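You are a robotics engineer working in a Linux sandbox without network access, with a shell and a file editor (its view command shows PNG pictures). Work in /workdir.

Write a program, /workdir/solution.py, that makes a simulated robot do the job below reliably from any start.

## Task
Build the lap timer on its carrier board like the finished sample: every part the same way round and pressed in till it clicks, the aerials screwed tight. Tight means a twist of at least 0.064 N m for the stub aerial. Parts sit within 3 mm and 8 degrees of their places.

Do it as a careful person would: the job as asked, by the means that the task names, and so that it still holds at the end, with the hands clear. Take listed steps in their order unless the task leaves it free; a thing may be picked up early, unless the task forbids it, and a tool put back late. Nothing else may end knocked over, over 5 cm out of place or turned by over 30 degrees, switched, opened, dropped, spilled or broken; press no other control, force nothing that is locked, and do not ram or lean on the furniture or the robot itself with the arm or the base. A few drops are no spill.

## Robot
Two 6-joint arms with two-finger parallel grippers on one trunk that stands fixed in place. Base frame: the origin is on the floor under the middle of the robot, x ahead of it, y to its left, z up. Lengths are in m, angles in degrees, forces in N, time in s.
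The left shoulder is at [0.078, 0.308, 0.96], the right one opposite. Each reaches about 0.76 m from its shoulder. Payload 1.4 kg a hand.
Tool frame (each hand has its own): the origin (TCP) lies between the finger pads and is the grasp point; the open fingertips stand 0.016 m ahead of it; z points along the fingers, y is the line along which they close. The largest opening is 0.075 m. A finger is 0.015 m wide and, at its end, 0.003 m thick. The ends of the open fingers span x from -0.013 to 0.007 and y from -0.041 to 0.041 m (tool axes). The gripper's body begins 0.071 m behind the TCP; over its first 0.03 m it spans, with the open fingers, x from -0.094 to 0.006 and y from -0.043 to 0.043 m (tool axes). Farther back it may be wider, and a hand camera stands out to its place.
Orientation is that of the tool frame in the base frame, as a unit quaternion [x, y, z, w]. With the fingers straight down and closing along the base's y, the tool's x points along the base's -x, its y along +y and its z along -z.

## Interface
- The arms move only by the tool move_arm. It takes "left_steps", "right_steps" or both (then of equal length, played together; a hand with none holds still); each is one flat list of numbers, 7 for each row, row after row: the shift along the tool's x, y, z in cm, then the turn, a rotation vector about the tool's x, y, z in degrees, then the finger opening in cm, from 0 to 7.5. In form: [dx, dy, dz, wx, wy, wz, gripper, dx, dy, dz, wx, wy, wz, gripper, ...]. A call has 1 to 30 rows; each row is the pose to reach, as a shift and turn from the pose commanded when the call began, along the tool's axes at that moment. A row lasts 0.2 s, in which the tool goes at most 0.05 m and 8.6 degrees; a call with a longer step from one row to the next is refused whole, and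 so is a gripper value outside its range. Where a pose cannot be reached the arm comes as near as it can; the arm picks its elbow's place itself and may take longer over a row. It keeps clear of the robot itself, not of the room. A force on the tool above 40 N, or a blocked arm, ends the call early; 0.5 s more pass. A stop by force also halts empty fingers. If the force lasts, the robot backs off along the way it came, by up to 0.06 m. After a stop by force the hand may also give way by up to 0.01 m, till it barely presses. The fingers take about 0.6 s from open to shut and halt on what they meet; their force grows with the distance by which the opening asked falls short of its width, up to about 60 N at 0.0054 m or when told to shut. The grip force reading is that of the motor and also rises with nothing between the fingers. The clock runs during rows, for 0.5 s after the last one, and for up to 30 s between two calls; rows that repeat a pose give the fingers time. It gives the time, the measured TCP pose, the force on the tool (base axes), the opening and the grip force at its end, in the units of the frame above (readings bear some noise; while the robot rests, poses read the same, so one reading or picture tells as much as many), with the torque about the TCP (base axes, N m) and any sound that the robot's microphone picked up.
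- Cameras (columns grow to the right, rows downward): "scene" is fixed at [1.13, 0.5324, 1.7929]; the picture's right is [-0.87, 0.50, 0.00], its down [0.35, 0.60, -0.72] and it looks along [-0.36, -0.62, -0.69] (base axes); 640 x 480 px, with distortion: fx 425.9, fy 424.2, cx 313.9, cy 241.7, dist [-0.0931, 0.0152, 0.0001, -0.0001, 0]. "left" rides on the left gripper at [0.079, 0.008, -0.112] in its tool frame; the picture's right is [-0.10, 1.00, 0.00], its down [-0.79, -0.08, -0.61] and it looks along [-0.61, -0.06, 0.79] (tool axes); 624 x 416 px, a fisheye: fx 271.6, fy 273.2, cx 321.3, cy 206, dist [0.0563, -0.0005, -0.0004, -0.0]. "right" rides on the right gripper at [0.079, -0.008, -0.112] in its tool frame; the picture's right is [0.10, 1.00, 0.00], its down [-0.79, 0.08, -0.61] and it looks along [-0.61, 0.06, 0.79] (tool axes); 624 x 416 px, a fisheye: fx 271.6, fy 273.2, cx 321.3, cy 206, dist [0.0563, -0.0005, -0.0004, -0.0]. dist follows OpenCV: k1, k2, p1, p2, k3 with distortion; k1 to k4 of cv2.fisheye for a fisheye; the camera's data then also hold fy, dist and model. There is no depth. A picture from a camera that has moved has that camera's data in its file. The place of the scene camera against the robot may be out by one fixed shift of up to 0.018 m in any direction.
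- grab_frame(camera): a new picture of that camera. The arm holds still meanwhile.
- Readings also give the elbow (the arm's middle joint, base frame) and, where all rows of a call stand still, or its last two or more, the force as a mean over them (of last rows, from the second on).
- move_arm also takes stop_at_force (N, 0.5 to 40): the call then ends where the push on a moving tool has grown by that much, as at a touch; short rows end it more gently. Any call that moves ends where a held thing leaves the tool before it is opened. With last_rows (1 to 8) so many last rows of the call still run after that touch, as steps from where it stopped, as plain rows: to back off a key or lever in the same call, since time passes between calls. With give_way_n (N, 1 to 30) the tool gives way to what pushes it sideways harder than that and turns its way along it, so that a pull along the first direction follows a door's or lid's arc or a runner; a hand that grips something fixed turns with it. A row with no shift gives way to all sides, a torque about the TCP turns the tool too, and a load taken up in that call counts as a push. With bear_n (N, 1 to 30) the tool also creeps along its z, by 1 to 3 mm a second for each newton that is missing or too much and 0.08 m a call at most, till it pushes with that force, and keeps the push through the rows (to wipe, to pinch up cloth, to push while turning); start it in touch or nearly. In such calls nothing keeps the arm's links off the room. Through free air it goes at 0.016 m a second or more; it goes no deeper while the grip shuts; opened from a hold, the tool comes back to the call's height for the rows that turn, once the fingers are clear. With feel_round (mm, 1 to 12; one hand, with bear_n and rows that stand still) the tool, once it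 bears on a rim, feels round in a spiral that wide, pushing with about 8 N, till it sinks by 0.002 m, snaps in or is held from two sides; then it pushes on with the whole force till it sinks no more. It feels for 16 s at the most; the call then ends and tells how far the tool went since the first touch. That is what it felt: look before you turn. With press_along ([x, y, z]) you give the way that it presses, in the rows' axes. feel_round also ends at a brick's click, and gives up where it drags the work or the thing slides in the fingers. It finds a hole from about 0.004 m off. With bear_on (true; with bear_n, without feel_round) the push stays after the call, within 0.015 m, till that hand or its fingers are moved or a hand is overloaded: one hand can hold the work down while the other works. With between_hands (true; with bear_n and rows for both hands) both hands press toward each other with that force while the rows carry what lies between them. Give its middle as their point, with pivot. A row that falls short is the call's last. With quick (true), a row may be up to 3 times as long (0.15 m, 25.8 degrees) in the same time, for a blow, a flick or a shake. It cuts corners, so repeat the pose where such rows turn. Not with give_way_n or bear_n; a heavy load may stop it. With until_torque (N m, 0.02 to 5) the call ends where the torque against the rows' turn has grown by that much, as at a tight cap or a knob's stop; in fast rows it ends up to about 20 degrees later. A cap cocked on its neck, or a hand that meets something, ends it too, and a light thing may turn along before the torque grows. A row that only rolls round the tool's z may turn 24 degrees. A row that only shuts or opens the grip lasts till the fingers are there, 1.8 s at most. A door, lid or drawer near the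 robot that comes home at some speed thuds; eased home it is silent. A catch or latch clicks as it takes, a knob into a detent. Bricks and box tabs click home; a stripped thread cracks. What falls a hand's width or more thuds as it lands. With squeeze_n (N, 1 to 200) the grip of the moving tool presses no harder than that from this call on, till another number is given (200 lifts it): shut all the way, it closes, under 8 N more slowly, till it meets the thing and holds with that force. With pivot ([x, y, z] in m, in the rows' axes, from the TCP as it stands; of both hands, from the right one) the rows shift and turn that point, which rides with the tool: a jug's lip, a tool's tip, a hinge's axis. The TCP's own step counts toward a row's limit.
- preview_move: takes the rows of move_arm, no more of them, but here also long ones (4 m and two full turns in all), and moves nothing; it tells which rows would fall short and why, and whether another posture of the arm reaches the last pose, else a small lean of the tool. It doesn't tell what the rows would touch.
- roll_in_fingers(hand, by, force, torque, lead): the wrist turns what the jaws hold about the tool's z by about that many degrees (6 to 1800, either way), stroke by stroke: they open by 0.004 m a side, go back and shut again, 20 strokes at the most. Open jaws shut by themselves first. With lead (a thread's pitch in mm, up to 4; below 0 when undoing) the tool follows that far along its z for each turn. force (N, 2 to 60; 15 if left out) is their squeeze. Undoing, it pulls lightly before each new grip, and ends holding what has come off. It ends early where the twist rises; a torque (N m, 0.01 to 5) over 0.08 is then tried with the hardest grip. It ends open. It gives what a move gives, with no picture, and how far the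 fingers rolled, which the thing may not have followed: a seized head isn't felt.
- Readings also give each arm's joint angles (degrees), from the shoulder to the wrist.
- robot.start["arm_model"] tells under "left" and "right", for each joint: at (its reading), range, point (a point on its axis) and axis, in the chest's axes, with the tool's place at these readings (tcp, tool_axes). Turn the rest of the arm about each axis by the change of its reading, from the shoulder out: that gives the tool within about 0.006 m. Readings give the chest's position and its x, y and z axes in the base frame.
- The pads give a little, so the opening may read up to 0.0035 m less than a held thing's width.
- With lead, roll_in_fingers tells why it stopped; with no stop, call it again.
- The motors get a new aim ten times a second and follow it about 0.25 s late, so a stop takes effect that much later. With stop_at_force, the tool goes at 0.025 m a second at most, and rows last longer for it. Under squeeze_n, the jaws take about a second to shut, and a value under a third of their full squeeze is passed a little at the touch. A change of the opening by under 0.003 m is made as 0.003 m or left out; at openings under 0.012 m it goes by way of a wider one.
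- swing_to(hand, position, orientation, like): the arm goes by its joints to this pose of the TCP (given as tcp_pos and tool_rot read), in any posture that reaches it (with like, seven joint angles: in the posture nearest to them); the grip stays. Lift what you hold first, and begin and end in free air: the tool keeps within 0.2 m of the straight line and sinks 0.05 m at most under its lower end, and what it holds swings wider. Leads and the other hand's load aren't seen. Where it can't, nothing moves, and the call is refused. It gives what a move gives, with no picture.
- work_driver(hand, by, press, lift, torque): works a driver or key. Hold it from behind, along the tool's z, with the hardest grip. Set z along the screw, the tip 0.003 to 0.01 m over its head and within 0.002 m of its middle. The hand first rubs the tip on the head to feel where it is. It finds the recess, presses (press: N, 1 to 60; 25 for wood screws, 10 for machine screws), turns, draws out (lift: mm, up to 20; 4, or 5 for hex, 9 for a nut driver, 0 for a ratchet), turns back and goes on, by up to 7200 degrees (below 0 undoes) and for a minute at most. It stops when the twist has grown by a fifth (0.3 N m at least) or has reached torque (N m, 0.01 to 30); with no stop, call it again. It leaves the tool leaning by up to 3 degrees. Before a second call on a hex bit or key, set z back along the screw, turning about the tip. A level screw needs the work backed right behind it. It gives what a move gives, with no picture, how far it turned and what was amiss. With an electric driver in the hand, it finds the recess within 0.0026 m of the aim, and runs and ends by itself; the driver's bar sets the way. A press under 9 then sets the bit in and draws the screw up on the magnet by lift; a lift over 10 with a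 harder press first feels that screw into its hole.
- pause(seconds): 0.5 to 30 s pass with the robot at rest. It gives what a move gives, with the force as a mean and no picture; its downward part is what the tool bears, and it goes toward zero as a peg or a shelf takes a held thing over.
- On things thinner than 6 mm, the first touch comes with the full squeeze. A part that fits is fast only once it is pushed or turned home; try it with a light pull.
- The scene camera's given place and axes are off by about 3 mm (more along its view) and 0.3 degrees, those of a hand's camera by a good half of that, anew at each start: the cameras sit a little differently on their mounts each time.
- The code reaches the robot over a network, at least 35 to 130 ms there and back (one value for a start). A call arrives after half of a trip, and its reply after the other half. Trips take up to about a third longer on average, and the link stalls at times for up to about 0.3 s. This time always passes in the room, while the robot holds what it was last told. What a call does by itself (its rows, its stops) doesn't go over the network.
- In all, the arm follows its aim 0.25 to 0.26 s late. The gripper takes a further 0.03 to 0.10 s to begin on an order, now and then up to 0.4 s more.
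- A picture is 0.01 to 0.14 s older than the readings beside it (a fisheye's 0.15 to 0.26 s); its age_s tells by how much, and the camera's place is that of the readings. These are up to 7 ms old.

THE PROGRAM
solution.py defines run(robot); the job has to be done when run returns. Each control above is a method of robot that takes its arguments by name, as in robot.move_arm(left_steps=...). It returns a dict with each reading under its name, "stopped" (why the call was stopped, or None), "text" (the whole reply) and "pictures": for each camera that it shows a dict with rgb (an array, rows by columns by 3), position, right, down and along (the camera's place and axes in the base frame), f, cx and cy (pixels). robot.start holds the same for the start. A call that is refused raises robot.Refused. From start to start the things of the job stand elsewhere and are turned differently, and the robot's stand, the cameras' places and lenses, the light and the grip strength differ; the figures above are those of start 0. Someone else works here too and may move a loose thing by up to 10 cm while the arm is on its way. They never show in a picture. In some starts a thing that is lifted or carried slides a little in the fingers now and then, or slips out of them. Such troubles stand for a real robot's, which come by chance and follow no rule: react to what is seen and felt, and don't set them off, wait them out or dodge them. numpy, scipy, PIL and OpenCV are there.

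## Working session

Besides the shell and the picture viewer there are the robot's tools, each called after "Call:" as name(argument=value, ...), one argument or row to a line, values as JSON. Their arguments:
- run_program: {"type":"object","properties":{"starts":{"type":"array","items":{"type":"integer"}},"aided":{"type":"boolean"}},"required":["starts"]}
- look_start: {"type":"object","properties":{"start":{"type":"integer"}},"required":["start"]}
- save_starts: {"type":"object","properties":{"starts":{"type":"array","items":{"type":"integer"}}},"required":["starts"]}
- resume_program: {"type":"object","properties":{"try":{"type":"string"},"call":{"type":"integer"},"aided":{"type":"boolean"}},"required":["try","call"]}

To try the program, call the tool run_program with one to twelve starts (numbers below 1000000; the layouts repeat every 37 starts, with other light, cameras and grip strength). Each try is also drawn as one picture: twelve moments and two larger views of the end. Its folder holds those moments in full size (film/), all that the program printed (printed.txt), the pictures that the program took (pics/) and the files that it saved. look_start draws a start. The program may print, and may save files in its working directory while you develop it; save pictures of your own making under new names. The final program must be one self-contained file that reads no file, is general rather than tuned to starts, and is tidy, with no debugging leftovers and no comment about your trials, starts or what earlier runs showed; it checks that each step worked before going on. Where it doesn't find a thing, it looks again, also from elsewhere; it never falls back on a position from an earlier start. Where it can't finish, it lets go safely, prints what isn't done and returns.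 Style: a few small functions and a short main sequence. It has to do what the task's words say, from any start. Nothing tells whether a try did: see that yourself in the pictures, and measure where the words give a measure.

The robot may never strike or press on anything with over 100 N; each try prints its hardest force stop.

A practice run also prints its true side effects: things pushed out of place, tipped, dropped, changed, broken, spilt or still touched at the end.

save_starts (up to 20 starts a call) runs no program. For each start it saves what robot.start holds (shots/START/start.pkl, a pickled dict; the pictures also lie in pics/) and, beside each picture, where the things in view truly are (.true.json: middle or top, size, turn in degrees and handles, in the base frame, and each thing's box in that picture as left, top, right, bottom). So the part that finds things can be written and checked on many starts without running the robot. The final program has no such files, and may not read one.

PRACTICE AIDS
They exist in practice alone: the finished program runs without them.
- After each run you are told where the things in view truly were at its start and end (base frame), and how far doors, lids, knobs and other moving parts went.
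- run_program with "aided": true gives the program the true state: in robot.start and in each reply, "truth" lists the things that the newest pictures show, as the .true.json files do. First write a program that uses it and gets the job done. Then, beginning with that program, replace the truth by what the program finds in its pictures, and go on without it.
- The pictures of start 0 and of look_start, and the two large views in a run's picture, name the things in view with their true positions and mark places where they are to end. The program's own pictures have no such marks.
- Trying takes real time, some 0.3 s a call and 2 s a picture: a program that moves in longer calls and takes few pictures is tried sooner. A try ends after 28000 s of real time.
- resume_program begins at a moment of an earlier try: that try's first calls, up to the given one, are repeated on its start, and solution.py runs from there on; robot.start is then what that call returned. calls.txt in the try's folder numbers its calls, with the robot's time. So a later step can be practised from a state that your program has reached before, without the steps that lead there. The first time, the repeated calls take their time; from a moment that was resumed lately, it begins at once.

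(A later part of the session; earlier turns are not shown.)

```bash
cd /workdir; cat dev/x3.py; cat dev/hooks.py
```

```text
def truth_near(b,p):
    T=[t for t in PX[0].truth or [] if t['name']==p.kind.name]
    t=min(T,key=lambda t:norm(put(b.rig.base,np.multiply(t['centre'],1e3))-p.middle),default=None)
    return t and (t['centre'],t['yaw'],t['tilt'])
def press(self):
    seated=self.pose(-UP*self.kind.rim);self.hold.sight(self.pose(UP*50));clicked=False
    for F,longest in((11,150),(16,150),(21,150),(30,150),(34,190)):
        heard=self.arm.play(self.pushing(seated,-F*UP,longest=longest),14,5,rest=1+(F>25))
        clicked='snap' in heard or 'click' in heard
        if clicked or self.arm.stopped: break
    say('   FORCE',F,clicked,self.arm.force)
    self.arm.play(self.pushing(seated if clicked else self.pose(),0*UP),25,rest=0)
    return clicked
Fitting.press=press
wrap(Fitting,'press',lambda r,c,s:say('   PUSH',r,felt(s)))
def screw(self):
    arm,h,b=self.arm,self.hold,self.hold.bench
    for attempt in self.attempts():
        h.sight(self.pose(UP*50));z=off(h,h.part.pose,self.seat)[2];say('   T',truth_near(b,h.part))
        if z<self.kind.rim-1 or attempt>2: break
    yaws=-np.arange(0,125,5.);poses=np.array([self.pose(UP*(2-self.kind.rim),twist=y) for y in yaws]);hands=poses@h.grasp.pose
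    free=(self.terrain.cost(hands,13)<12)&(arm.slack(hands)>2);free[:4]=True;n=np.argmin(np.r_[free,False]);yaws,poses=yaws[:n],poses[:n]
    sq=[7,10,14,20][START%4];total=0;last=None;stuck=0
    say('   STROKE',yaws[-1],'squeeze',sq)
    for n in range(45):
        fz=4 if n<2 else 1
        cmd=[self.pushing(p,-fz*UP) for p in poses]
        if n==0: arm.play(cmd[0],8,5,rest=0,squeeze_n=sq)
        heard=arm.play(cmd,40,8,rest=0,squeeze_n=sq);total+=-yaws[-1]
        pt=origin(h.drift@poses[0]);lever=(origin(arm.pose)-pt)/1e3;T=truth_near(b,h.part)
        say('   TURN',n,total,'sq%.0f'%sq,repr(heard),'lag',wgap(arm.pose,h.hand(poses[-1])),'dq',(arm.aim-arm.joints)*10,'F',arm.force,'Mz %.3f'%(arm.torque+np.cross(lever,arm.force))[2],'w%.1f'%arm.width,T)
        if T and last and abs((T[1]-last[1]+180)%360-180)<15:
            stuck+=1
            if stuck%2==0: sq*=1.5
        last=T
        arm.play(self.pushing(poses[-1],0*UP),30,rest=0)
        if n%4==3 or stuck:
            g,d=h.grasp.pose,h.drift;h.sight();h.grasp.pose,h.drift=g,d
            if n%4==3: say('   T',truth_near(b,h.part))
        if stuck>=9 or total>3400 or 'crack' in heard: break
        arm.grip(13+12,rest=0);arm.play(arm.solve(h.hand(poses[::-1])),40,8,rest=0);arm.grip(0,squeeze_n=sq,rest=0)
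Fitting.screw=screw
def which(robot):
    import glob
    for f in glob.glob('/workdir/shots/*/start.pkl'):
        if pickle.load(open(f,'rb'))['right_tcp_pos']==robot.start['right_tcp_pos']: return int(f.split('/')[-2])
    return 0
def main(robot):
    global START
    START=which(robot);b=begin(robot)
    todo=[(AERIAL,2)] if START in(1,2,4,23) else [(POWER,0),(DISPLAY,0),(PROCESSOR,0),(LOGGER,0),(CELL,0)] if START in(0,7,9,6) else [(FUSE,0),(RECEIVER,1),(KNOB,0),(START_CAP,0),(STOP_CAP,0),(CELL,1)]
    for kind,i in todo:
        if PX[0].last['time']>480: break
        try: install(b,kind,kind.seats[i])
        except Exception as e:
            say(traceback.format_exc()[-700:] if not isinstance(e,Trouble) else 'TROUBLE %s'%e)
            for arm in b.rig.arms:
                if arm.opening==0:
                    if kind is AERIAL: return
                    arm.lift(30)
                    x,y,z=min(Terrain(b.fixed_heights(),b.loose).free_spots(25,False),key=lambda s:abs(s[1]-arm.pose[1,3]))
                    h=arm.pose.copy();h[:3,3]=0;h=at(x,y,z+1-min(put(h,np.r_[arm.load,hull_points(20)])[:,2]))@h;arm.travel(h);arm.grip(70);arm.load=np.zeros((0,3));arm.lift(30)
import pickle,time,sys,traceback,copy
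np.set_printoptions(precision=1,suppress=True,linewidth=200,legacy='1.25')
LOG=dict(views=[],states={},fits=[]);T0=time.time()
class Proxy:
    def __init__(s,r): s.r=r;s.start=r.start;s.Refused=r.Refused;s.n=0;s.last=r.start;s.truth=None
    def __getattr__(s,k):
        f=getattr(s.r,k)
        def g(**kw):
            s.n+=1
            try: r=f(**kw)
            except s.Refused as e: say('   REFUSED',k,str(e)[:200]);raise
            if 'time' in r: s.last=r
            if r.get('truth'): s.truth=r['truth']
            ex={a:b for a,b in r.items() if ('out of reach' in a or a in('stopped','heard')) and b}
            if ex: say('   <%s>'%k,str(ex)[:260])
            return r
        return g
PX=[None];BENCHES=[None]
TR=open('trace.txt','w')
def say(*a): print('[%d %.0f %.0f/%.0f]'%(PX[0].n,PX[0].last['time'],time.time()-T0,time.process_time()),*a,flush=True,file=TR)
def wrap(cls,name,after=None,before=None):
    f=getattr(cls,name) if cls else globals()[name]
    def g(*a,**k):
        c=before(*a,**k) if before else None
        r=f(*a,**k)
        if after: after(r,c,*a,**k)
        return r
    setattr(cls,name,g) if cls else globals().__setitem__(name,g)
def hd(h): return 'p%.0f y%.0f l%.0f'%(np.degrees(np.arcsin(-h[2,0])),np.degrees(np.arctan2(-h[0,1],h[1,1])),np.degrees(np.arcsin(h[2,1])))
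def pd(p): return '%s %s yaw %.0f tilt %.0f q%.2f'%(p.kind.name,p.middle,np.degrees(np.arctan2(*(p.pose[1::-1,0] if abs(p.pose[2,2])>.7 else p.pose[1::-1,2]))),np.degrees(np.arccos(np.clip(p.pose[2,2],-1,1))),p.quality)
def wgap(a,b): return np.r_[origin(b)-origin(a),Rotation.from_matrix(b[:3,:3]@a[:3,:3].T).as_rotvec(degrees=True)]
def snap_parts(P): return [(KINDS.index(p.kind),p.pose,p.quality) for p in P]
def _look(v,c,s):
    b=BENCHES[0];LOG['views'].append(dict(n=PX[0].n,arm=s.name,view=v,cam0=v.camera,truth=PX[0].truth,base=s.rig.base,carrier=b.carrier,loose=snap_parts(b.loose),fitted=snap_parts(b.fitted),tray=b.tray[0].corners[0]-TRAY[0].corners[0]))
wrap(Arm,'look',_look)
def _locate(r,c,s,view,part,guess,prior,*a,**k):
    LOG['fits'].append(dict(view=len(LOG['views'])-1,kind=KINDS.index(part.kind),start=c,guess=guess,prior=prior,pose=r[1],match=r[0]))
    say('   locate v%d m%.2f'%(len(LOG['views'])-1,r[0]),'moved',wgap(c,r[1]),'reg',None if view.information is None else wgap(LOG['views'][-1]['cam0']@inv(view.mount),view.tool))
wrap(Bench,'locate',_locate,lambda s,view,part,*a,**k:part.pose)
wrap(Bench,'scan',lambda r,c,s,v,centre,radius:say(' scan v%d'%(len(LOG['views'])-1),centre,[pd(p) for p in s.loose if p not in c] if radius<100 else [p.kind.name[:9] for p in s.loose if p not in c]),lambda s,*a:list(s.loose))
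wrap(Hold,'take',lambda r,c,s:say('  taken w%.1f'%s.arm.width,'slip',gap(s.intended,s.grasp.pose)),lambda s:say(' take',pd(s.part),s.arm.name,hd(s.part.pose@s.grasp.pose),'cost %.1f'%s.grasp.cost))
wrap(Planner,'goal',lambda r,c,s,arm,g,*a,**k:say('  goal','SEAT' if r[1] else 'stage',origin(r[0]),hd(r[0]@g.pose),'slack %.0f'%arm.slack(r[0]@g.pose)))
def off(h,pose,seat): return gap(h.bench.carrier@at(*origin(seat)),pose@inv(seat)@at(*origin(seat)))
def felt(f): return off(f.hold,inv(f.hold.drift)@f.arm.pose@inv(f.hold.grasp.pose),f.seat)
def _sight(r,c,s,resting=None,**k):
    seat=min(s.kind.seats,key=lambda t:norm(origin(t)-origin(s.part.pose)));raw=LOG['fits'][-1]['pose']
    if norm(origin(seat)-origin(s.part.pose))<35:
        seat=min((seat@turn('z',a*360/s.kind.symmetry) for a in range(s.kind.symmetry)),key=lambda t:norm(off(s,s.part.pose,t)[3:]))
        say('   AT' if resting is None else '   ON',off(s,s.part.pose,seat),'raw',off(s,raw,seat),'slip',gap(s.intended,s.grasp.pose),'m%.2f'%r,'' if resting is None else 'want z%.1f'%off(s,resting,seat)[2])
wrap(Hold,'sight',_sight)
wrap(Fitting,'hook',lambda r,c,s,w,aim:say('   HOOKED',w.sum(0)[:2],aim[:2],felt(s)))
wrap(Fitting,'press',lambda r,c,s:say('   PUSH',r,felt(s)))
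wrap(Arm,'lower',lambda r,c,s,p,h,t=False:say('   lower',h,int(t),r,'lag',(s.lag*10),'F',s.force))
wrap(Bench,'look',lambda r,c,s,*a:say('   CARRIER',gap(np.eye(4),s.carrier)) if c is not s.carrier else 0,lambda s,*a:s.carrier)
ARMKEYS=('errors','tcp_sightings','opening','load','aim','lag','stopped','lens')
def save_state(b,**extra):
    LOG['states'][PX[0].n]=copy.deepcopy(dict(base=b.rig.base,arms=[{k:(vars(a)[k] if k!='lens' else dict(f=a.lens.focal[0],fy=a.lens.focal[1],cx=a.lens.centre[0],cy=a.lens.centre[1],dist=a.lens.dist)) for k in ARMKEYS} for a in b.rig.arms],sightings=[b.rig.sightings[a] for a in b.rig.arms],carrier=b.carrier,failures=b.failures,loose=snap_parts(b.loose),fitted=snap_parts(b.fitted),tray=b.tray[0].corners[0]-TRAY[0].corners[0],extra=extra,time=PX[0].last['time']))
def restore(robot,folder,n):
    d=pickle.load(open(f'/workdir/runs/{folder}/log.pkl','rb'))['states'][n]
    rig=Rig.__new__(Rig);rig.robot=robot;rig.base=d['base'];arms=[]
    for (name,side),x in zip((('right',-1),('left',1)),d['arms']):
        a=Arm.__new__(Arm);vars(a).update(x,rig=rig,name=name,side=side);a.lens=Lens(dict(x['lens'],rgb=np.zeros((416,624,3))));a.joints=a.aim;a.width=a.opening;a.force=a.torque=np.zeros(3);arms.append(a)
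        if name+'_tcp_pos' in robot.start: a.note(robot.start)
    rig.arms=tuple(arms);rig.sightings=dict(zip(arms,d['sightings']));b=BENCHES[0]=Bench(rig)
    b.loose,b.fitted=([Part(KINDS[k],p,q) for k,p,q in d[w]] for w in('loose','fitted'));b.tray=moved(at(*d['tray']),TRAY);b.carrier=d['carrier'];b.failures=d['failures'];b.update_skyline();robot.n=n;b.extra=d.get('extra',{})
    return b
def find_state(robot):
    import glob
    for f in sorted(glob.glob('/workdir/runs/0[2-9]*/calls.txt'))[::-1]:
        for l in open(f):
            w=l.split()
            if len(w)>2 and w[0].isdigit() and abs(float(w[1])-robot.start['time'])<.06:
                try:
                    b=restore(robot,f.split('/')[-2],int(w[0]))
                    if max(np.abs(a.aim-a.joints).max() for a in b.rig.arms)<4: say('RESUMED',f,w[0]);return b,f.split('/')[-2],int(w[0])
                except (KeyError,FileNotFoundError): pass
def dump(b):
    V=[dict({k:x for k,x in d.items() if k!='view'},camera=d['view'].camera,mount=d['view'].mount,opening=d['view'].opening,joints=d['view'].joints,information=d['view'].information) for d in LOG['views']]
    save_state(b);rig=b.rig
    pickle.dump(dict(LOG,views=V,base=rig.base,lens={a.name:dict(f=a.lens.focal[0],fy=a.lens.focal[1],cx=a.lens.centre[0],cy=a.lens.centre[1],dist=a.lens.dist) for a in rig.arms},errors={a.name:a.errors for a in rig.arms},tcp={a.name:a.tcp_sightings for a in rig.arms},sightings={a.name:rig.sightings[a] for a in rig.arms}),open('log.pkl','wb'))
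wrap(None,'install',None,lambda b,k,seat:(save_state(b),say('INSTALL',k.name,origin(seat))))
wrap(Bench,'__init__',lambda r,c,s,rig:BENCHES.__setitem__(0,s))
def begin(robot):
    b=Bench(Rig(robot))
    for arm in b.rig.arms: b.rig.calibrate(arm);b.survey(arm)
    for p in b.loose: say('   ',pd(p))
    return b
_run=run
def run(robot):
    robot=PX[0]=Proxy(robot)
    try: globals().get('main',_run)(robot)
    except Exception: say(traceback.format_exc());print(traceback.format_exc()[-400:])
    finally: say('END');dump(BENCHES[0])
```

```bash
cd /workdir; cat src/a_geometry.py src/b_models.py
```

```text
"""Builds the lap timer on its carrier board.

Lengths are in mm and angles in degrees. Poses are 4 x 4 matrices in the carrier's frame:
x away from the robot, y to its left, z up from the top of the carrier's circuit board.
"""
from contextlib import suppress
from dataclasses import dataclass
from functools import cached_property

import cv2
import numpy as np
from scipy.ndimage import map_coordinates, maximum_filter1d
from scipy.optimize import least_squares
from scipy.spatial import ConvexHull
from scipy.spatial.transform import Rotation

cv2.setNumThreads(1)
inv, norm, F32 = np.linalg.inv, np.linalg.norm, np.float32
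UP = np.array([0, 0, 1.0])


class Trouble(Exception):
    """A step did not work."""


# ---------------------------------------------------------------- poses and convex solids

def at(x=0.0, y=0.0, z=0.0):
    """A shift. Arrays give a stack of poses."""
    shift = np.stack(np.broadcast_arrays(x, y, z), -1)
    pose = np.tile(np.eye(4), shift.shape[:-1] + (1, 1))
    pose[..., :3, 3] = shift
    return pose


def turn(axis, angle):
    """A turn about 'x', 'y' or 'z'. Arrays give a stack of poses."""
    a, b = {'x': (1, 2), 'y': (2, 0), 'z': (0, 1)}[axis]
    angle = np.radians(angle)
    pose = np.tile(np.eye(4), np.shape(angle) + (1, 1))
    pose[..., a, a] = pose[..., b, b] = np.cos(angle)
    pose[..., b, a] = np.sin(angle)
    pose[..., a, b] = -np.sin(angle)
    return pose


def frame(axes, origin):
    pose = at(*origin)
    pose[:3, :3] = axes
    return pose


def step(change):
    """The pose of a shift and a rotation vector."""
    return frame(Rotation.from_rotvec(change[3:], degrees=True).as_matrix(), change[:3])


def gap(a, b):
    """The shift and rotation vector that lead from pose a to pose b, in the axes of a."""
    d = inv(a) @ b
    return np.concatenate([d[..., :3, 3], Rotation.from_matrix(d[..., :3, :3]).as_rotvec(degrees=True)], -1)


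def spread(*deviations, pose=np.eye(4)):
    """The inverse covariance of a body's steps, from the deviations along the axes of a pose on the body."""
    flow = gap(pose, np.array([step(d) for d in np.eye(6) * 1e-3]) @ pose).T * 1e3 / np.c_[list(deviations)]
    return flow.T @ flow


def put(pose, points):
    return np.asarray(points) @ pose[:3, :3].T + pose[:3, 3]


def origin(pose):
    return pose[..., :3, 3]


def facing(eye, point):
    """The pose at a point whose z runs along the line of sight and whose x is level."""
    along = point - origin(eye)
    across = np.cross(along, [.01, 0, 1])
    axes = np.stack([across, np.cross(along, across), along], 1)
    return frame(axes / norm(axes, axis=0), point)


@dataclass(eq=False)
class Solid:
    """The points p with normals @ p <= offsets; each face has a colour."""
    normals: np.ndarray
    offsets: np.ndarray
    corners: np.ndarray
    colours: np.ndarray


def moved(pose, solids):
    turned = [s.normals @ pose[:3, :3].T for s in solids]
    return [Solid(n, s.offsets + n @ origin(pose), put(pose, s.corners), s.colours) for s, n in zip(solids, turned)]


def prism(outline, low, high, side, top=None, bottom=None):
    edges = np.roll(outline, -1, 0) - outline
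    out = edges[:, ::-1] * [1, -1] / norm(edges, axis=1, keepdims=True)
    normals = np.r_[[[0, 0, 1], [0, 0, -1]], np.pad(out, ((0, 0), (0, 1)))]
    offsets = np.r_[high, -low, (out * outline).sum(1)]
    if np.abs(edges).max() > 30:  # long edges bulge in a fisheye picture
        outline = np.concatenate([outline + edges * share for share in np.arange(0, 1, .1)])
    corners = np.concatenate([np.c_[outline, np.full(len(outline), z)] for z in (low, high)])
    return Solid(normals, offsets, corners, np.array([top or side, bottom or side] + [side] * len(out), F32))


def box(x, y, length, width, *rest, **colours):
    return prism(np.array([[1, 1], [-1, 1], [-1, -1], [1, -1]]) * [length / 2, width / 2] + [x, y], *rest, **colours)


def rod(x, y, diameter, *rest, sides=16, **colours):
    angles = (np.arange(sides) + .5) * 2 * np.pi / sides
    return prism(np.c_[np.cos(angles), np.sin(angles)] * diameter / 2 + [x, y], *rest, **colours)


def hull(points, colour):
    planes = np.unique(ConvexHull(points).equations.round(5), axis=0)
    return Solid(planes[:, :3], -planes[:, 3], np.array(points), np.array([colour] * len(planes), F32))


def corners(solids):
    return np.concatenate([s.corners for s in solids])


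# ---------------------------------------------------------------- the carrier, the bench, the parts, the hand

BLACK, DARK, GREY, SILVER, WHITE = (28, 28, 30), (38, 36, 38), (120, 120, 120), (180, 180, 182), (195, 195, 196)
RED, GREEN, GOLD, BOARD = (190, 48, 42), (70, 180, 86), (165, 130, 52), (42, 92, 60)
ORANGE, YELLOW, BRICK, MAROON = (204, 106, 55), (182, 150, 38), (135, 38, 30), (95, 16, 14)
PURPLE, NAVY, BLUE, STEEL = (88, 52, 135), (28, 52, 115), (66, 132, 175), (138, 136, 142)
WOOD, PINK, PLANK = (183, 155, 106), (197, 140, 158), (173, 149, 116)
CARRIER_HEIGHT = 771.6
BENCH = -11.6
ROWS = (-81, -27, 27, 81)


def socket(x, y, length, width, low=0.0):
    walls = [box(x + s * (length - 1.5) / 2, y, 1.5, width, low, low + 6.8, GREY, WHITE) for s in (1, -1)]
    walls += [box(x, y + s * (width - 1.5) / 2, length - 3, 1.5, low, low + 6.8, GREY, WHITE) for s in (1, -1)]
    for wall in walls:
        wall.colours[wall.normals[:, :2] @ (wall.corners.mean(0)[:2] - [x, y]) < -.5] = 74
    return walls + [box(x, y, length - 1.5, width - 1.5, low, low + .3, (45, 45, 45))]


def legend(x, y, length, width, colour=(115, 150, 132)):
    return [box(x, y, length, width, 0, .05, colour)]


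def bay(x, y, length, width, spacing, far, near):
    """The two sockets of a module and the print round them."""
    solids = socket(x + spacing, y, 8.05, far + 3.6) + socket(x - spacing, y, 8.05, near + 3.6)
    for s in (1, -1):
        solids += legend(x + s * (length + 3) / 2, y, .6, width + 3, WHITE)
        solids += legend(x, y + s * (width + 3) / 2, length + 3, .6, WHITE)
    return solids + legend(x, y, 4.5, min(width - 3, 29))


def carrier():
    solids = [box(0, 0, 140.6, 219.6, -2, 0, BOARD), box(0, 0, 146.3, 225.6, BENCH, -2, (68, 70, 84))]
    for y in ROWS:
        solids += bay(30, y, 28, 24, 10, 18, 11)
        solids += [rod(58, y, 11, 0, 5.9, GOLD, sides=6), rod(58, y, 5.5, 0, 10.8, GOLD, sides=10)]
    solids += bay(-32, 4, 48, 22, 19, 16, 10) + bay(-10, -44, 26, 40, 9, 26, 14) + bay(-10, -93, 24, 20, 8, 15, 9)
    solids += socket(58, 54, 12.6, 14.6) + socket(58, -54, 13.6, 13.6)
    for y, colour in ((-32, RED), (-61, GREEN)):
        solids += [box(-50, y, 11.8, 11.8, 0, 4.8, colour), rod(-50, y, 3.9, 0, 8.5, DARK, sides=8)]
    solids += [box(-50, -93, 12.8, 12.8, 0, 6.7, (100, 98, 108)), rod(-50, -93, 6, 0, 16, GREY, sides=10)]
    for x in (-14, -50):
        solids += [box(x, 68, 19, 72, 0, 1.8, DARK), box(x, 33.6, 19, 3.2, 0, 13.8, DARK, RED),
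                   box(x, 102.4, 19, 3.2, 0, 13.8, DARK),
                   box(x, 53.2, 2.3, 9.6, 0, 1.9, RED), box(x, 53.2, 9.6, 2.3, 0, 1.9, RED)]
        solids += [box(x + a, 68 + b, 2.7, 7.6, 0, 10.8, DARK) for a in (10.9, -10.9) for b in (23.7, -23.7)]
    solids += [rod(x, y, 6, 0, 1.5, GREY, sides=8) for x in (66, -66) for y in (105.5, -105.5)]
    for words in ((45, 54, 4, 15), (45, -54, 3.5, 19), (-62, -32, 5, 18), (-62, -61, 4.5, 19), (-64, -91, 5, 19),
                  (-66, 67, 4.5, 52)):
        solids += legend(*words)
    return solids


def module(length, width, spacing, far, near, colour, strip):
    """A module's two headers, its board and its white strip, which marks the +x end."""
    x, along, across = strip
    return [box(spacing, 0, 4.5, far, 0, 6.4, BLACK), box(-spacing, 0, 4.5, near, 0, 6.4, BLACK),
            box(0, 0, length, width, 6.4, 8, colour), box(x, 0, along, across, 6.4, 8.2, WHITE)]


@dataclass(eq=False)
class Kind:
    """A sort of part. Its origin is the middle of its underside; a cell's is its minus end."""
    name: str
    solids: list
    seats: list       # its poses on the finished board
    size: tuple
    symmetry: int     # how many turns about z look and fit alike
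    holds: tuple      # heights at which it may be gripped
    floor: float      # how low the fingertips may reach on it when it goes in
    rim: float        # how far over its seat it rests when it misses
    lean: tuple       # how far it is tipped along x and y to hook an edge into its socket; below 0 if it has the hole
    round: bool = True


LOGGER_SOCKETS = socket(8, 0, 8.05, 17.7, 8.1) + socket(-8, 0, 8.05, 11.7, 8.1)
FINS = [box(-3, y * 3.53, 17.2, 1.15, 8, 16, MAROON, BRICK) for y in range(-2, 3)]
RECEIVER = Kind('video receiver', module(28, 24, 10, 18, 11, BLACK, (11.66, 3.3, 20))
                + [box(-2.05, 0, 21.3, 22.1, 8, 15, SILVER), box(4.4, 0, 5, 17, 8, 15.1, ORANGE)],
                [at(30, y) for y in ROWS], (28, 24, 15), 1, (7.2,), .8, 6.8, (8, 4), False)
PROCESSOR = Kind('processor', module(48, 22, 19, 16, 10, BOARD, (19, 4.15, 16.4)) + LOGGER_SOCKETS
                 + [box(-20.1, 0, 6.8, 8.3, 8, 10.8, STEEL), box(.4, 0, 8.7, 8.7, 8, 9, BLACK)],
                 [at(-32, 4)], (48, 22, 14.9), 1, (7.2,), .8, 6.8, (7, 4), False)
LOGGER = Kind('logger', module(24, 22, 8, 15, 9, PURPLE, (9.3, 3.3, 18.7))
              + [box(-2.16, 0, 16.5, 20.8, 8, 13, STEEL), box(-2, 0, 11, 13.1, 8, 13.1, PURPLE)],
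              [at(-32, 4, 8.1)], (24, 22, 13), 1, (7.2,), .8, 6.8, (8, 4), False)
DISPLAY = Kind('display', module(26, 40, 9, 26, 14, NAVY, (10.6, 3.1, 28.5)) + [box(-2.3, 0, 20, 38.9, 8, 14, BLACK)],
               [at(-10, -44)], (26, 40, 14), 1, (7.2,), .8, 6.8, (8, 4), False)
POWER = Kind('power module', module(24, 20, 8, 15, 9, BRICK, (9.1, 3.3, 16.6)) + FINS + [box(-3, 0, 17.2, 14, 8, 10, MAROON)],
             [at(-10, -93)], (24, 20, 16), 1, (7.2,), .8, 6.8, (8, 4), False)
BUZZER = Kind('buzzer', [box(0, 0, 10, 10, 0, 6.8, BLACK), rod(0, 0, 16, 6.8, 17, DARK), rod(0, 0, 3.3, 7, 17.1, GREY)],
              [at(58, -54)], (16, 16, 17), 4, (13.7,), 7.5, 6.8, (6, 6))
FUSE = Kind('fuse', [box(0, 0, 9, 11, 0, 6.8, DARK), box(0, 0, 12, 14, 6.8, 20, YELLOW)],
            [at(58, 54)], (12, 14, 20), 2, (14.5,), 7.5, 6.8, (6, 6), False)
CELL = Kind('cell', [rod(0, 0, 18, 0, 53.9, BLUE), rod(0, 0, 18.1, 53.9, 64.2, RED), rod(0, 0, 7, 60, 65.5, SILVER)],
            [at(x, 100.5, 10.8) @ turn('x', 90) for x in (-14, -50)], (18, 18, 65), 24, (32.5,), -1, 12, (0, 4))
AERIAL = Kind('stub aerial', [rod(0, 0, 11.4, 0, 8.15, GOLD), rod(0, 0, 5.5, -.1, 5, BLACK),
                              rod(0, 0, 13, 8.15, 47.6, DARK), rod(0, 0, 7.5, 40, 50, DARK)],
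              [at(58, y, 5.9) for y in ROWS], (13, 13, 50), 24, (26, 37), 10, 4.9, (-4, -4))
STOP_CAP, START_CAP = (Kind(name, [rod(0, 0, 15, 0, 11, colour), rod(0, 0, 4.4, -.1, 5, BLACK)],
                            [at(-50, y, 4.8)], (15, 15, 11), 24, (7,), -1, 3.7, (-5, -5))
                       for name, colour, y in (('red key cap', RED, -32), ('green key cap', GREEN, -61)))
KNOB = Kind('menu knob', [rod(0, 0, 20, 0, 16, (165, 152, 140), (152, 150, 154)), rod(0, 0, 6.5, -.1, 5, BLACK)],
            [at(-50, -93, 8)], (20, 20, 16), 24, (9,), -1, 8, (-5, -5))
KINDS = (FUSE, BUZZER, AERIAL, RECEIVER, POWER, DISPLAY, PROCESSOR, LOGGER, CELL, KNOB, START_CAP, STOP_CAP)


def kit_tray():
    solids = [box(-38, 234, 203, 168, 0, 10, PLANK)] + [rod(42, y, 5, 0, 16, SILVER) for y in (168, 212, 256, 300)]
    for x in (-16, -68):
        solids += [box(x, 234, 18.5, 64, 0, 12, PLANK)]
        solids += [box(x + a, 234 + b, 2.6, 8, 0, 21, PLANK) for a in (10.7, -10.7) for b in (24, -24)]
    return moved(at(z=BENCH), solids)


CARRIER = carrier()
TABLE = box(20.5, -176, 400, 1050, -30, BENCH, (90, 60, 45), WOOD)
MAT = box(-77.5, -290, 128, 280, BENCH, BENCH + 6, PINK)
TRAY = kit_tray()
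SAMPLE = moved(at(97.4, -300.2, -1.5), CARRIER + [s for k in KINDS for seat in k.seats for s in moved(seat, k.solids)])
SIGN = [rod(168, -143, 72, BENCH, 2, DARK), box(170, -143, 30, 110, BENCH, 130, DARK)]
SCALE, DRONE = box(180, 250, 172, 152, BENCH, 8, DARK), box(200, -520, 190, 170, BENCH, 90, DARK)
FIXTURES = SAMPLE + SIGN + [SCALE, DRONE]

# Cross-sections of a finger from tip to root: tool z, front x, back x, thickness.
FINGER = np.array([(16, 5, -6, 3), (-13, 6.6, -30.7, 7), (-38, 7, -55, 17), (-48, 7, -95, 23), (-71, 7, -95, 24)])


def finger_rings(opening, side):
    return np.array([[(x, side * (opening / 2 + y), z) for x, y in ((front, .4), (front, t), (back, t), (back, .5))]
                     for z, front, back, t in FINGER])


def hand_solids(opening):
    rings = [finger_rings(opening, side) for side in (1, -1)]
    pieces = [hull(np.r_[r[i], r[i + 1]], DARK) for i in range(len(FINGER) - 1) for r in rings]
    return pieces + [box(-44, 0, 100, 86, -101, -69, DARK)]
```

```bash
cd /workdir; cat src/e_arm.py
```

```text
# ---------------------------------------------------------------- the arms

DOWN = turn('y', 180)
WRIST = np.array([-44, 0, -166.3])
UPPER_ARM, FOREARM, ELBOW_KINK = 264.0, np.hypot(245, 60), np.degrees(np.arctan2(60, 245))
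LIMITS = np.array([(-100, 75), (-60, 117), (ELBOW_KINK + 5, 170), (-87.5, 87.5), (3, 177), (-117.5, 117.5)]).T
STIFFNESS = np.array([80, 80, 80, 10, 10, 10]) * 1e3  # N mm per radian
FRICTION, RUN_UP = .27, 1.0  # how far a joint lags in its direction of motion, and the way that brings this about
LONGEST_PUSH = 150  # a command that lies farther beyond the hand may count as blocked
PARKED = np.array([-50, 5, 100, 70, 90, 0.])

# Unknowns of an arm: six joint offsets, the camera's shift and turn on its mount, three joints' sag, two links' lengths.
ERROR_SPREAD = np.r_[1.2, [2] * 5, 1.2, 1.2, 1.7, [.15] * 3, .4, .7, 2, 4, 4]
USUAL_SAG = np.array([0, 1.8, 7.5])


def forward(side, joints, longer=(0, 0)):
    q = np.moveaxis(joints, -1, 0)
    return (at(60, 300 * side, 960) @ turn('z', -side * q[0]) @ at(20) @ turn('y', q[1]) @ at(z=UPPER_ARM + longer[0])
            @ turn('y', q[2] - 90 - ELBOW_KINK) @ at(FOREARM + longer[1]) @ turn('y', q[3] - 90 + ELBOW_KINK) @ at(z=-74)
            @ turn('x', side * (q[4] - 90)) @ turn('z', side * q[5]) @ DOWN @ at(*-WRIST))


def inverse(side, pose, longer=(0, 0)):
    """The joints for a pose in the base frame, and how much farther the arm could stretch."""
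    upper, fore = UPPER_ARM + longer[0], FOREARM + longer[1]
    x, y, z = np.moveaxis(origin(pose) + pose[..., :3, :3] @ WRIST - [60, 300 * side, 960], -1, 0)
    heading = np.degrees(np.arctan2(y, x))
    hand = turn('z', -heading) @ pose @ DOWN
    pitch = np.arctan2(hand[..., 0, 2], hand[..., 2, 2])
    lean, roll = -np.arcsin(np.clip(hand[..., 1, 2], -1, 1)), np.arctan2(hand[..., 1, 0], hand[..., 1, 1])
    out, up = np.hypot(x, y) - 20 + 74 * np.sin(pitch), z + 74 * np.cos(pitch)
    bend = np.arccos(np.clip((out ** 2 + up ** 2 - upper ** 2 - fore ** 2) / (2 * upper * fore), -1, .996))
    shoulder = np.degrees(np.arctan2(out, up) - np.arctan2(fore * np.sin(bend), upper + fore * np.cos(bend)))
    elbow = np.degrees(bend) + ELBOW_KINK
    joints = np.stack([-side * heading, shoulder, elbow, np.degrees(pitch) - shoulder - elbow + 180,
                       90 + side * np.degrees(lean), side * np.degrees(roll)], -1)
    return joints, upper + fore - np.hypot(out, up)


def misreading(joints, errors):
    """By how much the joints truly stand off their readings."""
    upper, fore, hand = np.moveaxis(np.radians(np.cumsum(joints[..., 1:4], -1)), -1, 0)
    wrist_load = .1 * np.sin(hand)
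    elbow_load = wrist_load + .454 * np.sin(fore - np.radians(ELBOW_KINK))
    loads = np.stack([elbow_load + .792 * np.sin(upper), elbow_load, wrist_load], -1)
    offsets = errors[:6] + np.zeros_like(joints)
    offsets[..., 1:4] += (USUAL_SAG + errors[12:15]) * loads
    return offsets


def pointing(point, yaw=0.0, pitch=0.0):
    """A hand pose with level jaws: straight down, leant forward by pitch, then turned by yaw."""
    return at(*point) @ turn('z', yaw) @ turn('y', -np.asarray(pitch)) @ DOWN


def hull_points(opening):
    """Points all over the hand's surface and its camera."""
    points = [(x, y, z) for x, z in ((95, -96), (97, -130), (60, -96), (35, -85), (8, -71), (20, -150), (-50, -150))
              for y in (-24, -12, 0, 12, 24)]
    depths = np.r_[16, 13, 9, 4, -4, -13, -25, -38, -48, -71]
    for side in (1, -1):
        rings = finger_rings(opening, side).reshape(len(FINGER), -1)
        rings = np.stack([np.interp(-depths, -FINGER[:, 0], column) for column in rings.T], 1).reshape(-1, 4, 3)
        points += [*rings.reshape(-1, 3), *(rings[:, 1] + rings[:, 2]) / 2, *(rings[:2, 0] + rings[:2, 3]) / 2]
    return np.array(points, float)


class Arm:
    """One arm with its camera. It is moved by true poses; what it is told makes up for its known errors."""

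    def __init__(self, rig, name, side):
        self.rig, self.name, self.side = rig, name, side
        self.lens = Lens(rig.robot.start['pictures'][name])
        self.errors = np.zeros(len(ERROR_SPREAD))
        self.tcp_sightings = []
        self.opening = 75.0
        self.load = np.zeros((0, 3))
        self.note(rig.robot.start)
        self.aim, self.lag, self.stopped = self.joints, np.zeros(6), None

    def note(self, reply):
        axes = Rotation.from_quat(reply[self.name + '_tool_rot']).as_matrix()
        self.joints = inverse(self.side, frame(axes, np.multiply(reply[self.name + '_tcp_pos'], 1e3)))[0]
        self.width = reply[self.name + '_grip_width'] * 1e3
        self.force = np.array(reply[self.name + '_contact_force'])
        self.torque = np.array(reply[self.name + '_ft_torque'])

    def mount(self, errors):
        nominal = at(78.9, 7.7 * self.side, -112.3) @ turn('z', 90 + 5.6 * self.side) @ turn('x', -37.75)
        return nominal @ step(errors[6:12])

    def pose_at(self, joints):
        return self.rig.base @ forward(self.side, joints + misreading(joints, self.errors), self.errors[15:])

    @property
    def pose(self):
        return self.pose_at(self.joints)

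    def solve(self, pose):
        """The joints to tell for a pose, or for the nearest one within reach."""
        joints = inverse(self.side, inv(self.rig.base) @ pose, self.errors[15:])[0]
        return np.clip(joints - misreading(joints - misreading(joints, self.errors), self.errors), *LIMITS)

    def slack(self, poses):
        """How far poses are from the arm's limits, in degrees, with 2 mm of reach counted as one."""
        joints, stretch = inverse(self.side, inv(self.rig.base) @ poses, self.errors[15:])
        joints = joints - misreading(joints, self.errors)
        return np.minimum(np.minimum(joints - LIMITS[0], LIMITS[1] - joints).min(-1), stretch / 2)

    def rows(self, start, path, stride, swing=8.0):
        """Spaces rows along a path of joints, by at most so many mm and degrees."""
        path = np.vstack([start, path])
        path = np.linspace(path[:-1], path[1:], 6, axis=1).reshape(-1, 6)
        poses = forward(self.side, path)
        steps = gap(poses[:-1], poses[1:])
        effort = np.r_[0, np.cumsum(np.maximum(norm(steps[:, :3], axis=1) / stride, norm(steps[:, 3:], axis=1) / swing))]
        marks = np.linspace(0, effort[-1], int(effort[-1]) + 2)[1:]
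        return np.stack([np.interp(marks, effort, column) for column in path.T], 1)

    def send(self, rows, **options):
        """Plays rows of joints. Gives the sounds heard."""
        heard = ''
        for chunk in np.array_split(rows, (len(rows) + 29) // 30):
            steps = gap(forward(self.side, self.aim), forward(self.side, chunk))
            steps = np.c_[steps[:, :3] / 10, steps[:, 3:], np.full(len(chunk), self.opening / 10)]
            reply = self.rig.robot.move_arm(**{self.name + '_steps': steps.ravel().tolist()}, **options)
            self.note(reply)
            self.aim, self.stopped = chunk[-1], reply['stopped'] or any('out of reach' in key for key in reply)
            heard += str(reply.get('heard') or '')
            if self.stopped:
                self.renew()
                break
        return heard

    def renew(self):
        """Commands the pose in which the hand is, as the command is not known after a stop."""
        self.aim = np.clip(self.joints, *LIMITS)
        pose = forward(self.side, self.aim)
        with suppress(self.rig.robot.Refused):
            self.note(self.rig.robot.swing_to(
                hand=self.name, position=(origin(pose) / 1e3).tolist(), like=np.insert(self.aim, 2, 0).tolist(),
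                orientation=Rotation.from_matrix(pose[:3, :3]).as_quat().tolist()))

    def play(self, path, stride=40.0, swing=8.0, rest=1, **options):
        rows = self.rows(self.aim, path, stride, swing)
        return self.send(np.vstack([rows, *[rows[-1]] * rest]), **options)

    def line(self, start, end):
        change = gap(start, end)
        shares = np.linspace(0, 1, 13)[1:]
        return self.solve(np.array([start @ step(change * share) for share in shares]))

    def go(self, *poses, **options):
        """Moves through the poses in straight lines."""
        poses = [self.pose_at(self.aim), *poses]
        return self.play(np.vstack([self.line(a, b) for a, b in zip(poses, poses[1:])]), **options)

    def lower(self, pose, height, touching=False):
        """Comes straight down to a pose, and learns by how much the joints lag there. Gives the shift that is left.

        A run-up makes every joint arrive from a known side, so that its friction acts alike each time.
        """
        path = self.solve(at(z=np.linspace(height, 0, 5)) @ pose)
        way = np.sign(path[-1] - path[0] + .1)
        path = np.clip(path + self.lag + way * FRICTION, *LIMITS)
        run_up = np.clip(path[0] - way * (RUN_UP - way * (path[-1] - path[0])).clip(0), *LIMITS)
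        self.send(np.vstack([self.rows(self.aim, path[0], 15), run_up, run_up, self.rows(run_up, path, 7), path[-1]]))
        if not touching:
            self.lag = np.clip(self.lag + self.solve(pose) - self.joints, -1.5, 1.5)
        return origin(pose) - origin(self.pose)

    def hover(self, pose):
        """Travels to a pose in free air and comes down to it as it will come down to the work below."""
        self.travel(at(z=12) @ pose, rest=0)
        self.lag = np.zeros(6)
        self.lower(pose, 12)

    def lift(self, height, stride=15):
        self.go(at(z=height) @ self.pose, stride=stride)

    def raised(self, poses):
        """The poses, lifted till the hand and its load clear all that stands on the bench."""
        points = np.r_[hull_points(self.width), self.load] @ np.swapaxes(poses[:, :3, :3], 1, 2) + origin(poses)[:, None]
        need = (height_at(self.rig.skyline, points) - points[..., 2]).max(1)
        return at(z=maximum_filter1d(need, 5).clip(0)) @ poses

    def travel(self, pose, **options):
        """Goes up, across by the joints and down to a pose."""
        start = self.pose_at(self.aim)
        across = self.raised(self.pose_at(np.linspace(self.aim, self.solve(pose), 25)))
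        self.play(np.vstack([self.line(start, across[0]), self.solve(across), self.line(across[-1], pose)]), **options)
        if self.stopped:
            self.go(*self.raised(self.pose[None]))
            raise Trouble('the %s arm was stopped on its way' % self.name)

    def park(self):
        if np.abs(self.aim - PARKED).max() > 3:
            self.travel(self.pose_at(PARKED), stride=48, rest=0)

    def grip(self, opening, **options):
        self.opening = opening
        return self.play(self.aim, **options)

    def pushing(self, pose, point, force, longest=LONGEST_PUSH):
        """The command with which the soft joints, held in a pose, push on a point with a force."""
        joints = self.solve(pose)
        changes = self.pose_at(joints + np.eye(6) * 1e-3) @ inv(self.pose_at(joints))
        torques = (changes[:, :3] @ np.r_[point, 1] - point) @ force / np.radians(1e-3)
        commands = np.clip(joints + np.degrees(torques / STIFFNESS) * np.linspace(0, 1, 60)[:, None],
                           LIMITS[0] - [0, 0, 4, 0, 0, 0], LIMITS[1])
        ahead = norm(origin(forward(self.side, commands)) - origin(forward(self.side, joints)), axis=1)
        return commands[ahead < longest][-1]

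    def look(self):
        picture = self.rig.robot.grab_frame(camera=self.name)['pictures'][self.name]
        left, _, right = np.linalg.svd(np.stack([picture['right'], picture['down'], picture['along']], 1))
        camera = frame(left @ right, np.multiply(picture['position'], 1e3))
        self.joints = inverse(self.side, camera @ inv(self.mount(np.zeros(12))))[0]
        mount = self.mount(self.errors)
        return View(picture['rgb'], self.lens, self.pose @ mount, mount, self.width, self.joints)

    def viewpoint(self, point, distance, yaws=(0, 20, -20), steepest=-10):
        """An easy pose from which the point shows well clear of the fingers."""
        shoulder = put(self.rig.base, [60, 300 * self.side, 960])
        heading = np.degrees(np.arctan2(*(point - shoulder)[1::-1]))
        pitch, yaw = (a.ravel() for a in np.meshgrid(np.arange(steepest, 56, 4), yaws))
        mount = self.mount(self.errors)
        poses = pointing(point, heading + yaw, pitch) @ at(*-put(mount @ turn('x', 19), [0, 0, distance]))
        return self.raised(poses[[np.argmin(pitch + np.abs(yaw) / 5 + 9 * np.maximum(8 - self.slack(poses), 0))]])[0]


def locate_carrier(picture):
    """The base frame in the carrier's, roughly, from the green board and the pink mat in the scene picture."""
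    xs, ys = np.arange(200, 900, 2), np.arange(-800, 600, 2)
    ground = np.stack(np.broadcast_arrays(xs[:, None], ys, CARRIER_HEIGHT), -1) / 1e3 - picture['position']
    seen = ground.reshape(-1, 3) @ np.stack([picture['right'], picture['down'], picture['along']], 1)
    matrix = np.array([[picture['f'], 0, picture['cx']], [0, picture['fy'], picture['cy']], [0, 0, 1]])
    pixels = cv2.projectPoints(seen, np.zeros(3), np.zeros(3), matrix, np.array(picture['dist'], float))[0]
    top = cv2.remap(picture['rgb'], pixels.reshape(len(xs), len(ys), 2).astype(F32), None, cv2.INTER_LINEAR) + F32(8)
    red, green, blue = np.moveaxis(top, -1, 0)

    def count(mask, length, width):
        return cv2.boxFilter(mask.astype(F32), -1, (width // 2, length // 2), normalize=False)

    board, mat = (green > 1.12 * blue) & (green > 1.02 * red), (red > 1.15 * green) & (blue > green)
    score = 2 * count(board, 140, 220) - count(board, 170, 250) + np.roll(count(mat, 126, 280), (36, 144), (0, 1)) / 2
    row, column = np.unravel_index(score.argmax(), score.shape)
    return at(-xs[row], -ys[column], -CARRIER_HEIGHT)


class Rig:
    """Both arms and where the robot stands against the carrier."""

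    def __init__(self, robot):
        self.robot = robot
        self.base = locate_carrier(robot.start['pictures']['scene'])
        self.arms = Arm(self, 'right', -1), Arm(self, 'left', 1)
        self.sightings = {arm: [] for arm in self.arms}
        self.skyline = np.full(MAP_SIZE, 80, F32)

    def use(self, arm):
        for other in self.arms:
            if other is not arm:
                other.park()

    def learn(self, arm, view, information):
        """Fits the robot's stand and the arms' errors to all the camera poses that the carrier has shown."""
        weights = np.linalg.cholesky(inv(inv(information + np.eye(6) * 1e-4) + inv(spread(.9, .9, .9, .3, .3, .3)))).T
        self.sightings[arm].append((view.joints, inv(view.camera), weights))

        def unpack(x):
            return turn('z', x[2]) @ at(x[0], x[1], -CARRIER_HEIGHT), np.split(x[3:], 2)

        def misses(x):
            (base, both), terms = unpack(x), [x[2:3] / .25]
            for a, errors in zip(self.arms, both):
                terms.append(errors / ERROR_SPREAD)
                if self.sightings[a]:
                    joints, boards, trust = map(np.array, zip(*self.sightings[a]))
                    cameras = base @ forward(a.side, joints + misreading(joints, errors), errors[15:]) @ a.mount(errors)
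                    terms.append((trust @ gap(np.eye(4), cameras @ boards)[..., None]).ravel())
                    terms.append((origin(inv(a.mount(errors))) - np.median(a.tcp_sightings, 0)) / [.15, .3, .8])
            return np.concatenate(terms)

        yaw = gap(np.eye(4), self.base)[5]
        x = np.r_[origin(turn('z', -yaw) @ self.base)[:2], yaw, self.arms[0].errors, self.arms[1].errors]
        x = least_squares(misses, x, method='lm').x
        self.base, (self.arms[0].errors, self.arms[1].errors) = unpack(x)

    def calibrate(self, arm):
        """Looks at the carrier from several sides to learn the arm's errors."""
        self.use(arm)
        for y, distance, yaws, steepest in ((20, 250, [0], 5), (0, 200, [-45, -30], 10), (40, 190, [40, 25], 20),
                                            (30, 185, [0], 42), (50, 220, [-20, 20], -10)):
            arm.travel(arm.viewpoint(np.array([-10, y * arm.side, 0]), distance, np.multiply(yaws, arm.side), steepest))
            view = arm.look()
            arm.tcp_sightings.append(finger_offset(view, arm.mount(np.zeros(12))))
            information = register(view, CARRIER, reaches=(12,) if self.sightings[arm] else (50, 12), doubt=20)
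            if information is not None:
                self.learn(arm, view, information)
        if len(self.sightings[arm]) < 2:
            raise Trouble('the %s hand did not find the carrier board' % arm.name)
```

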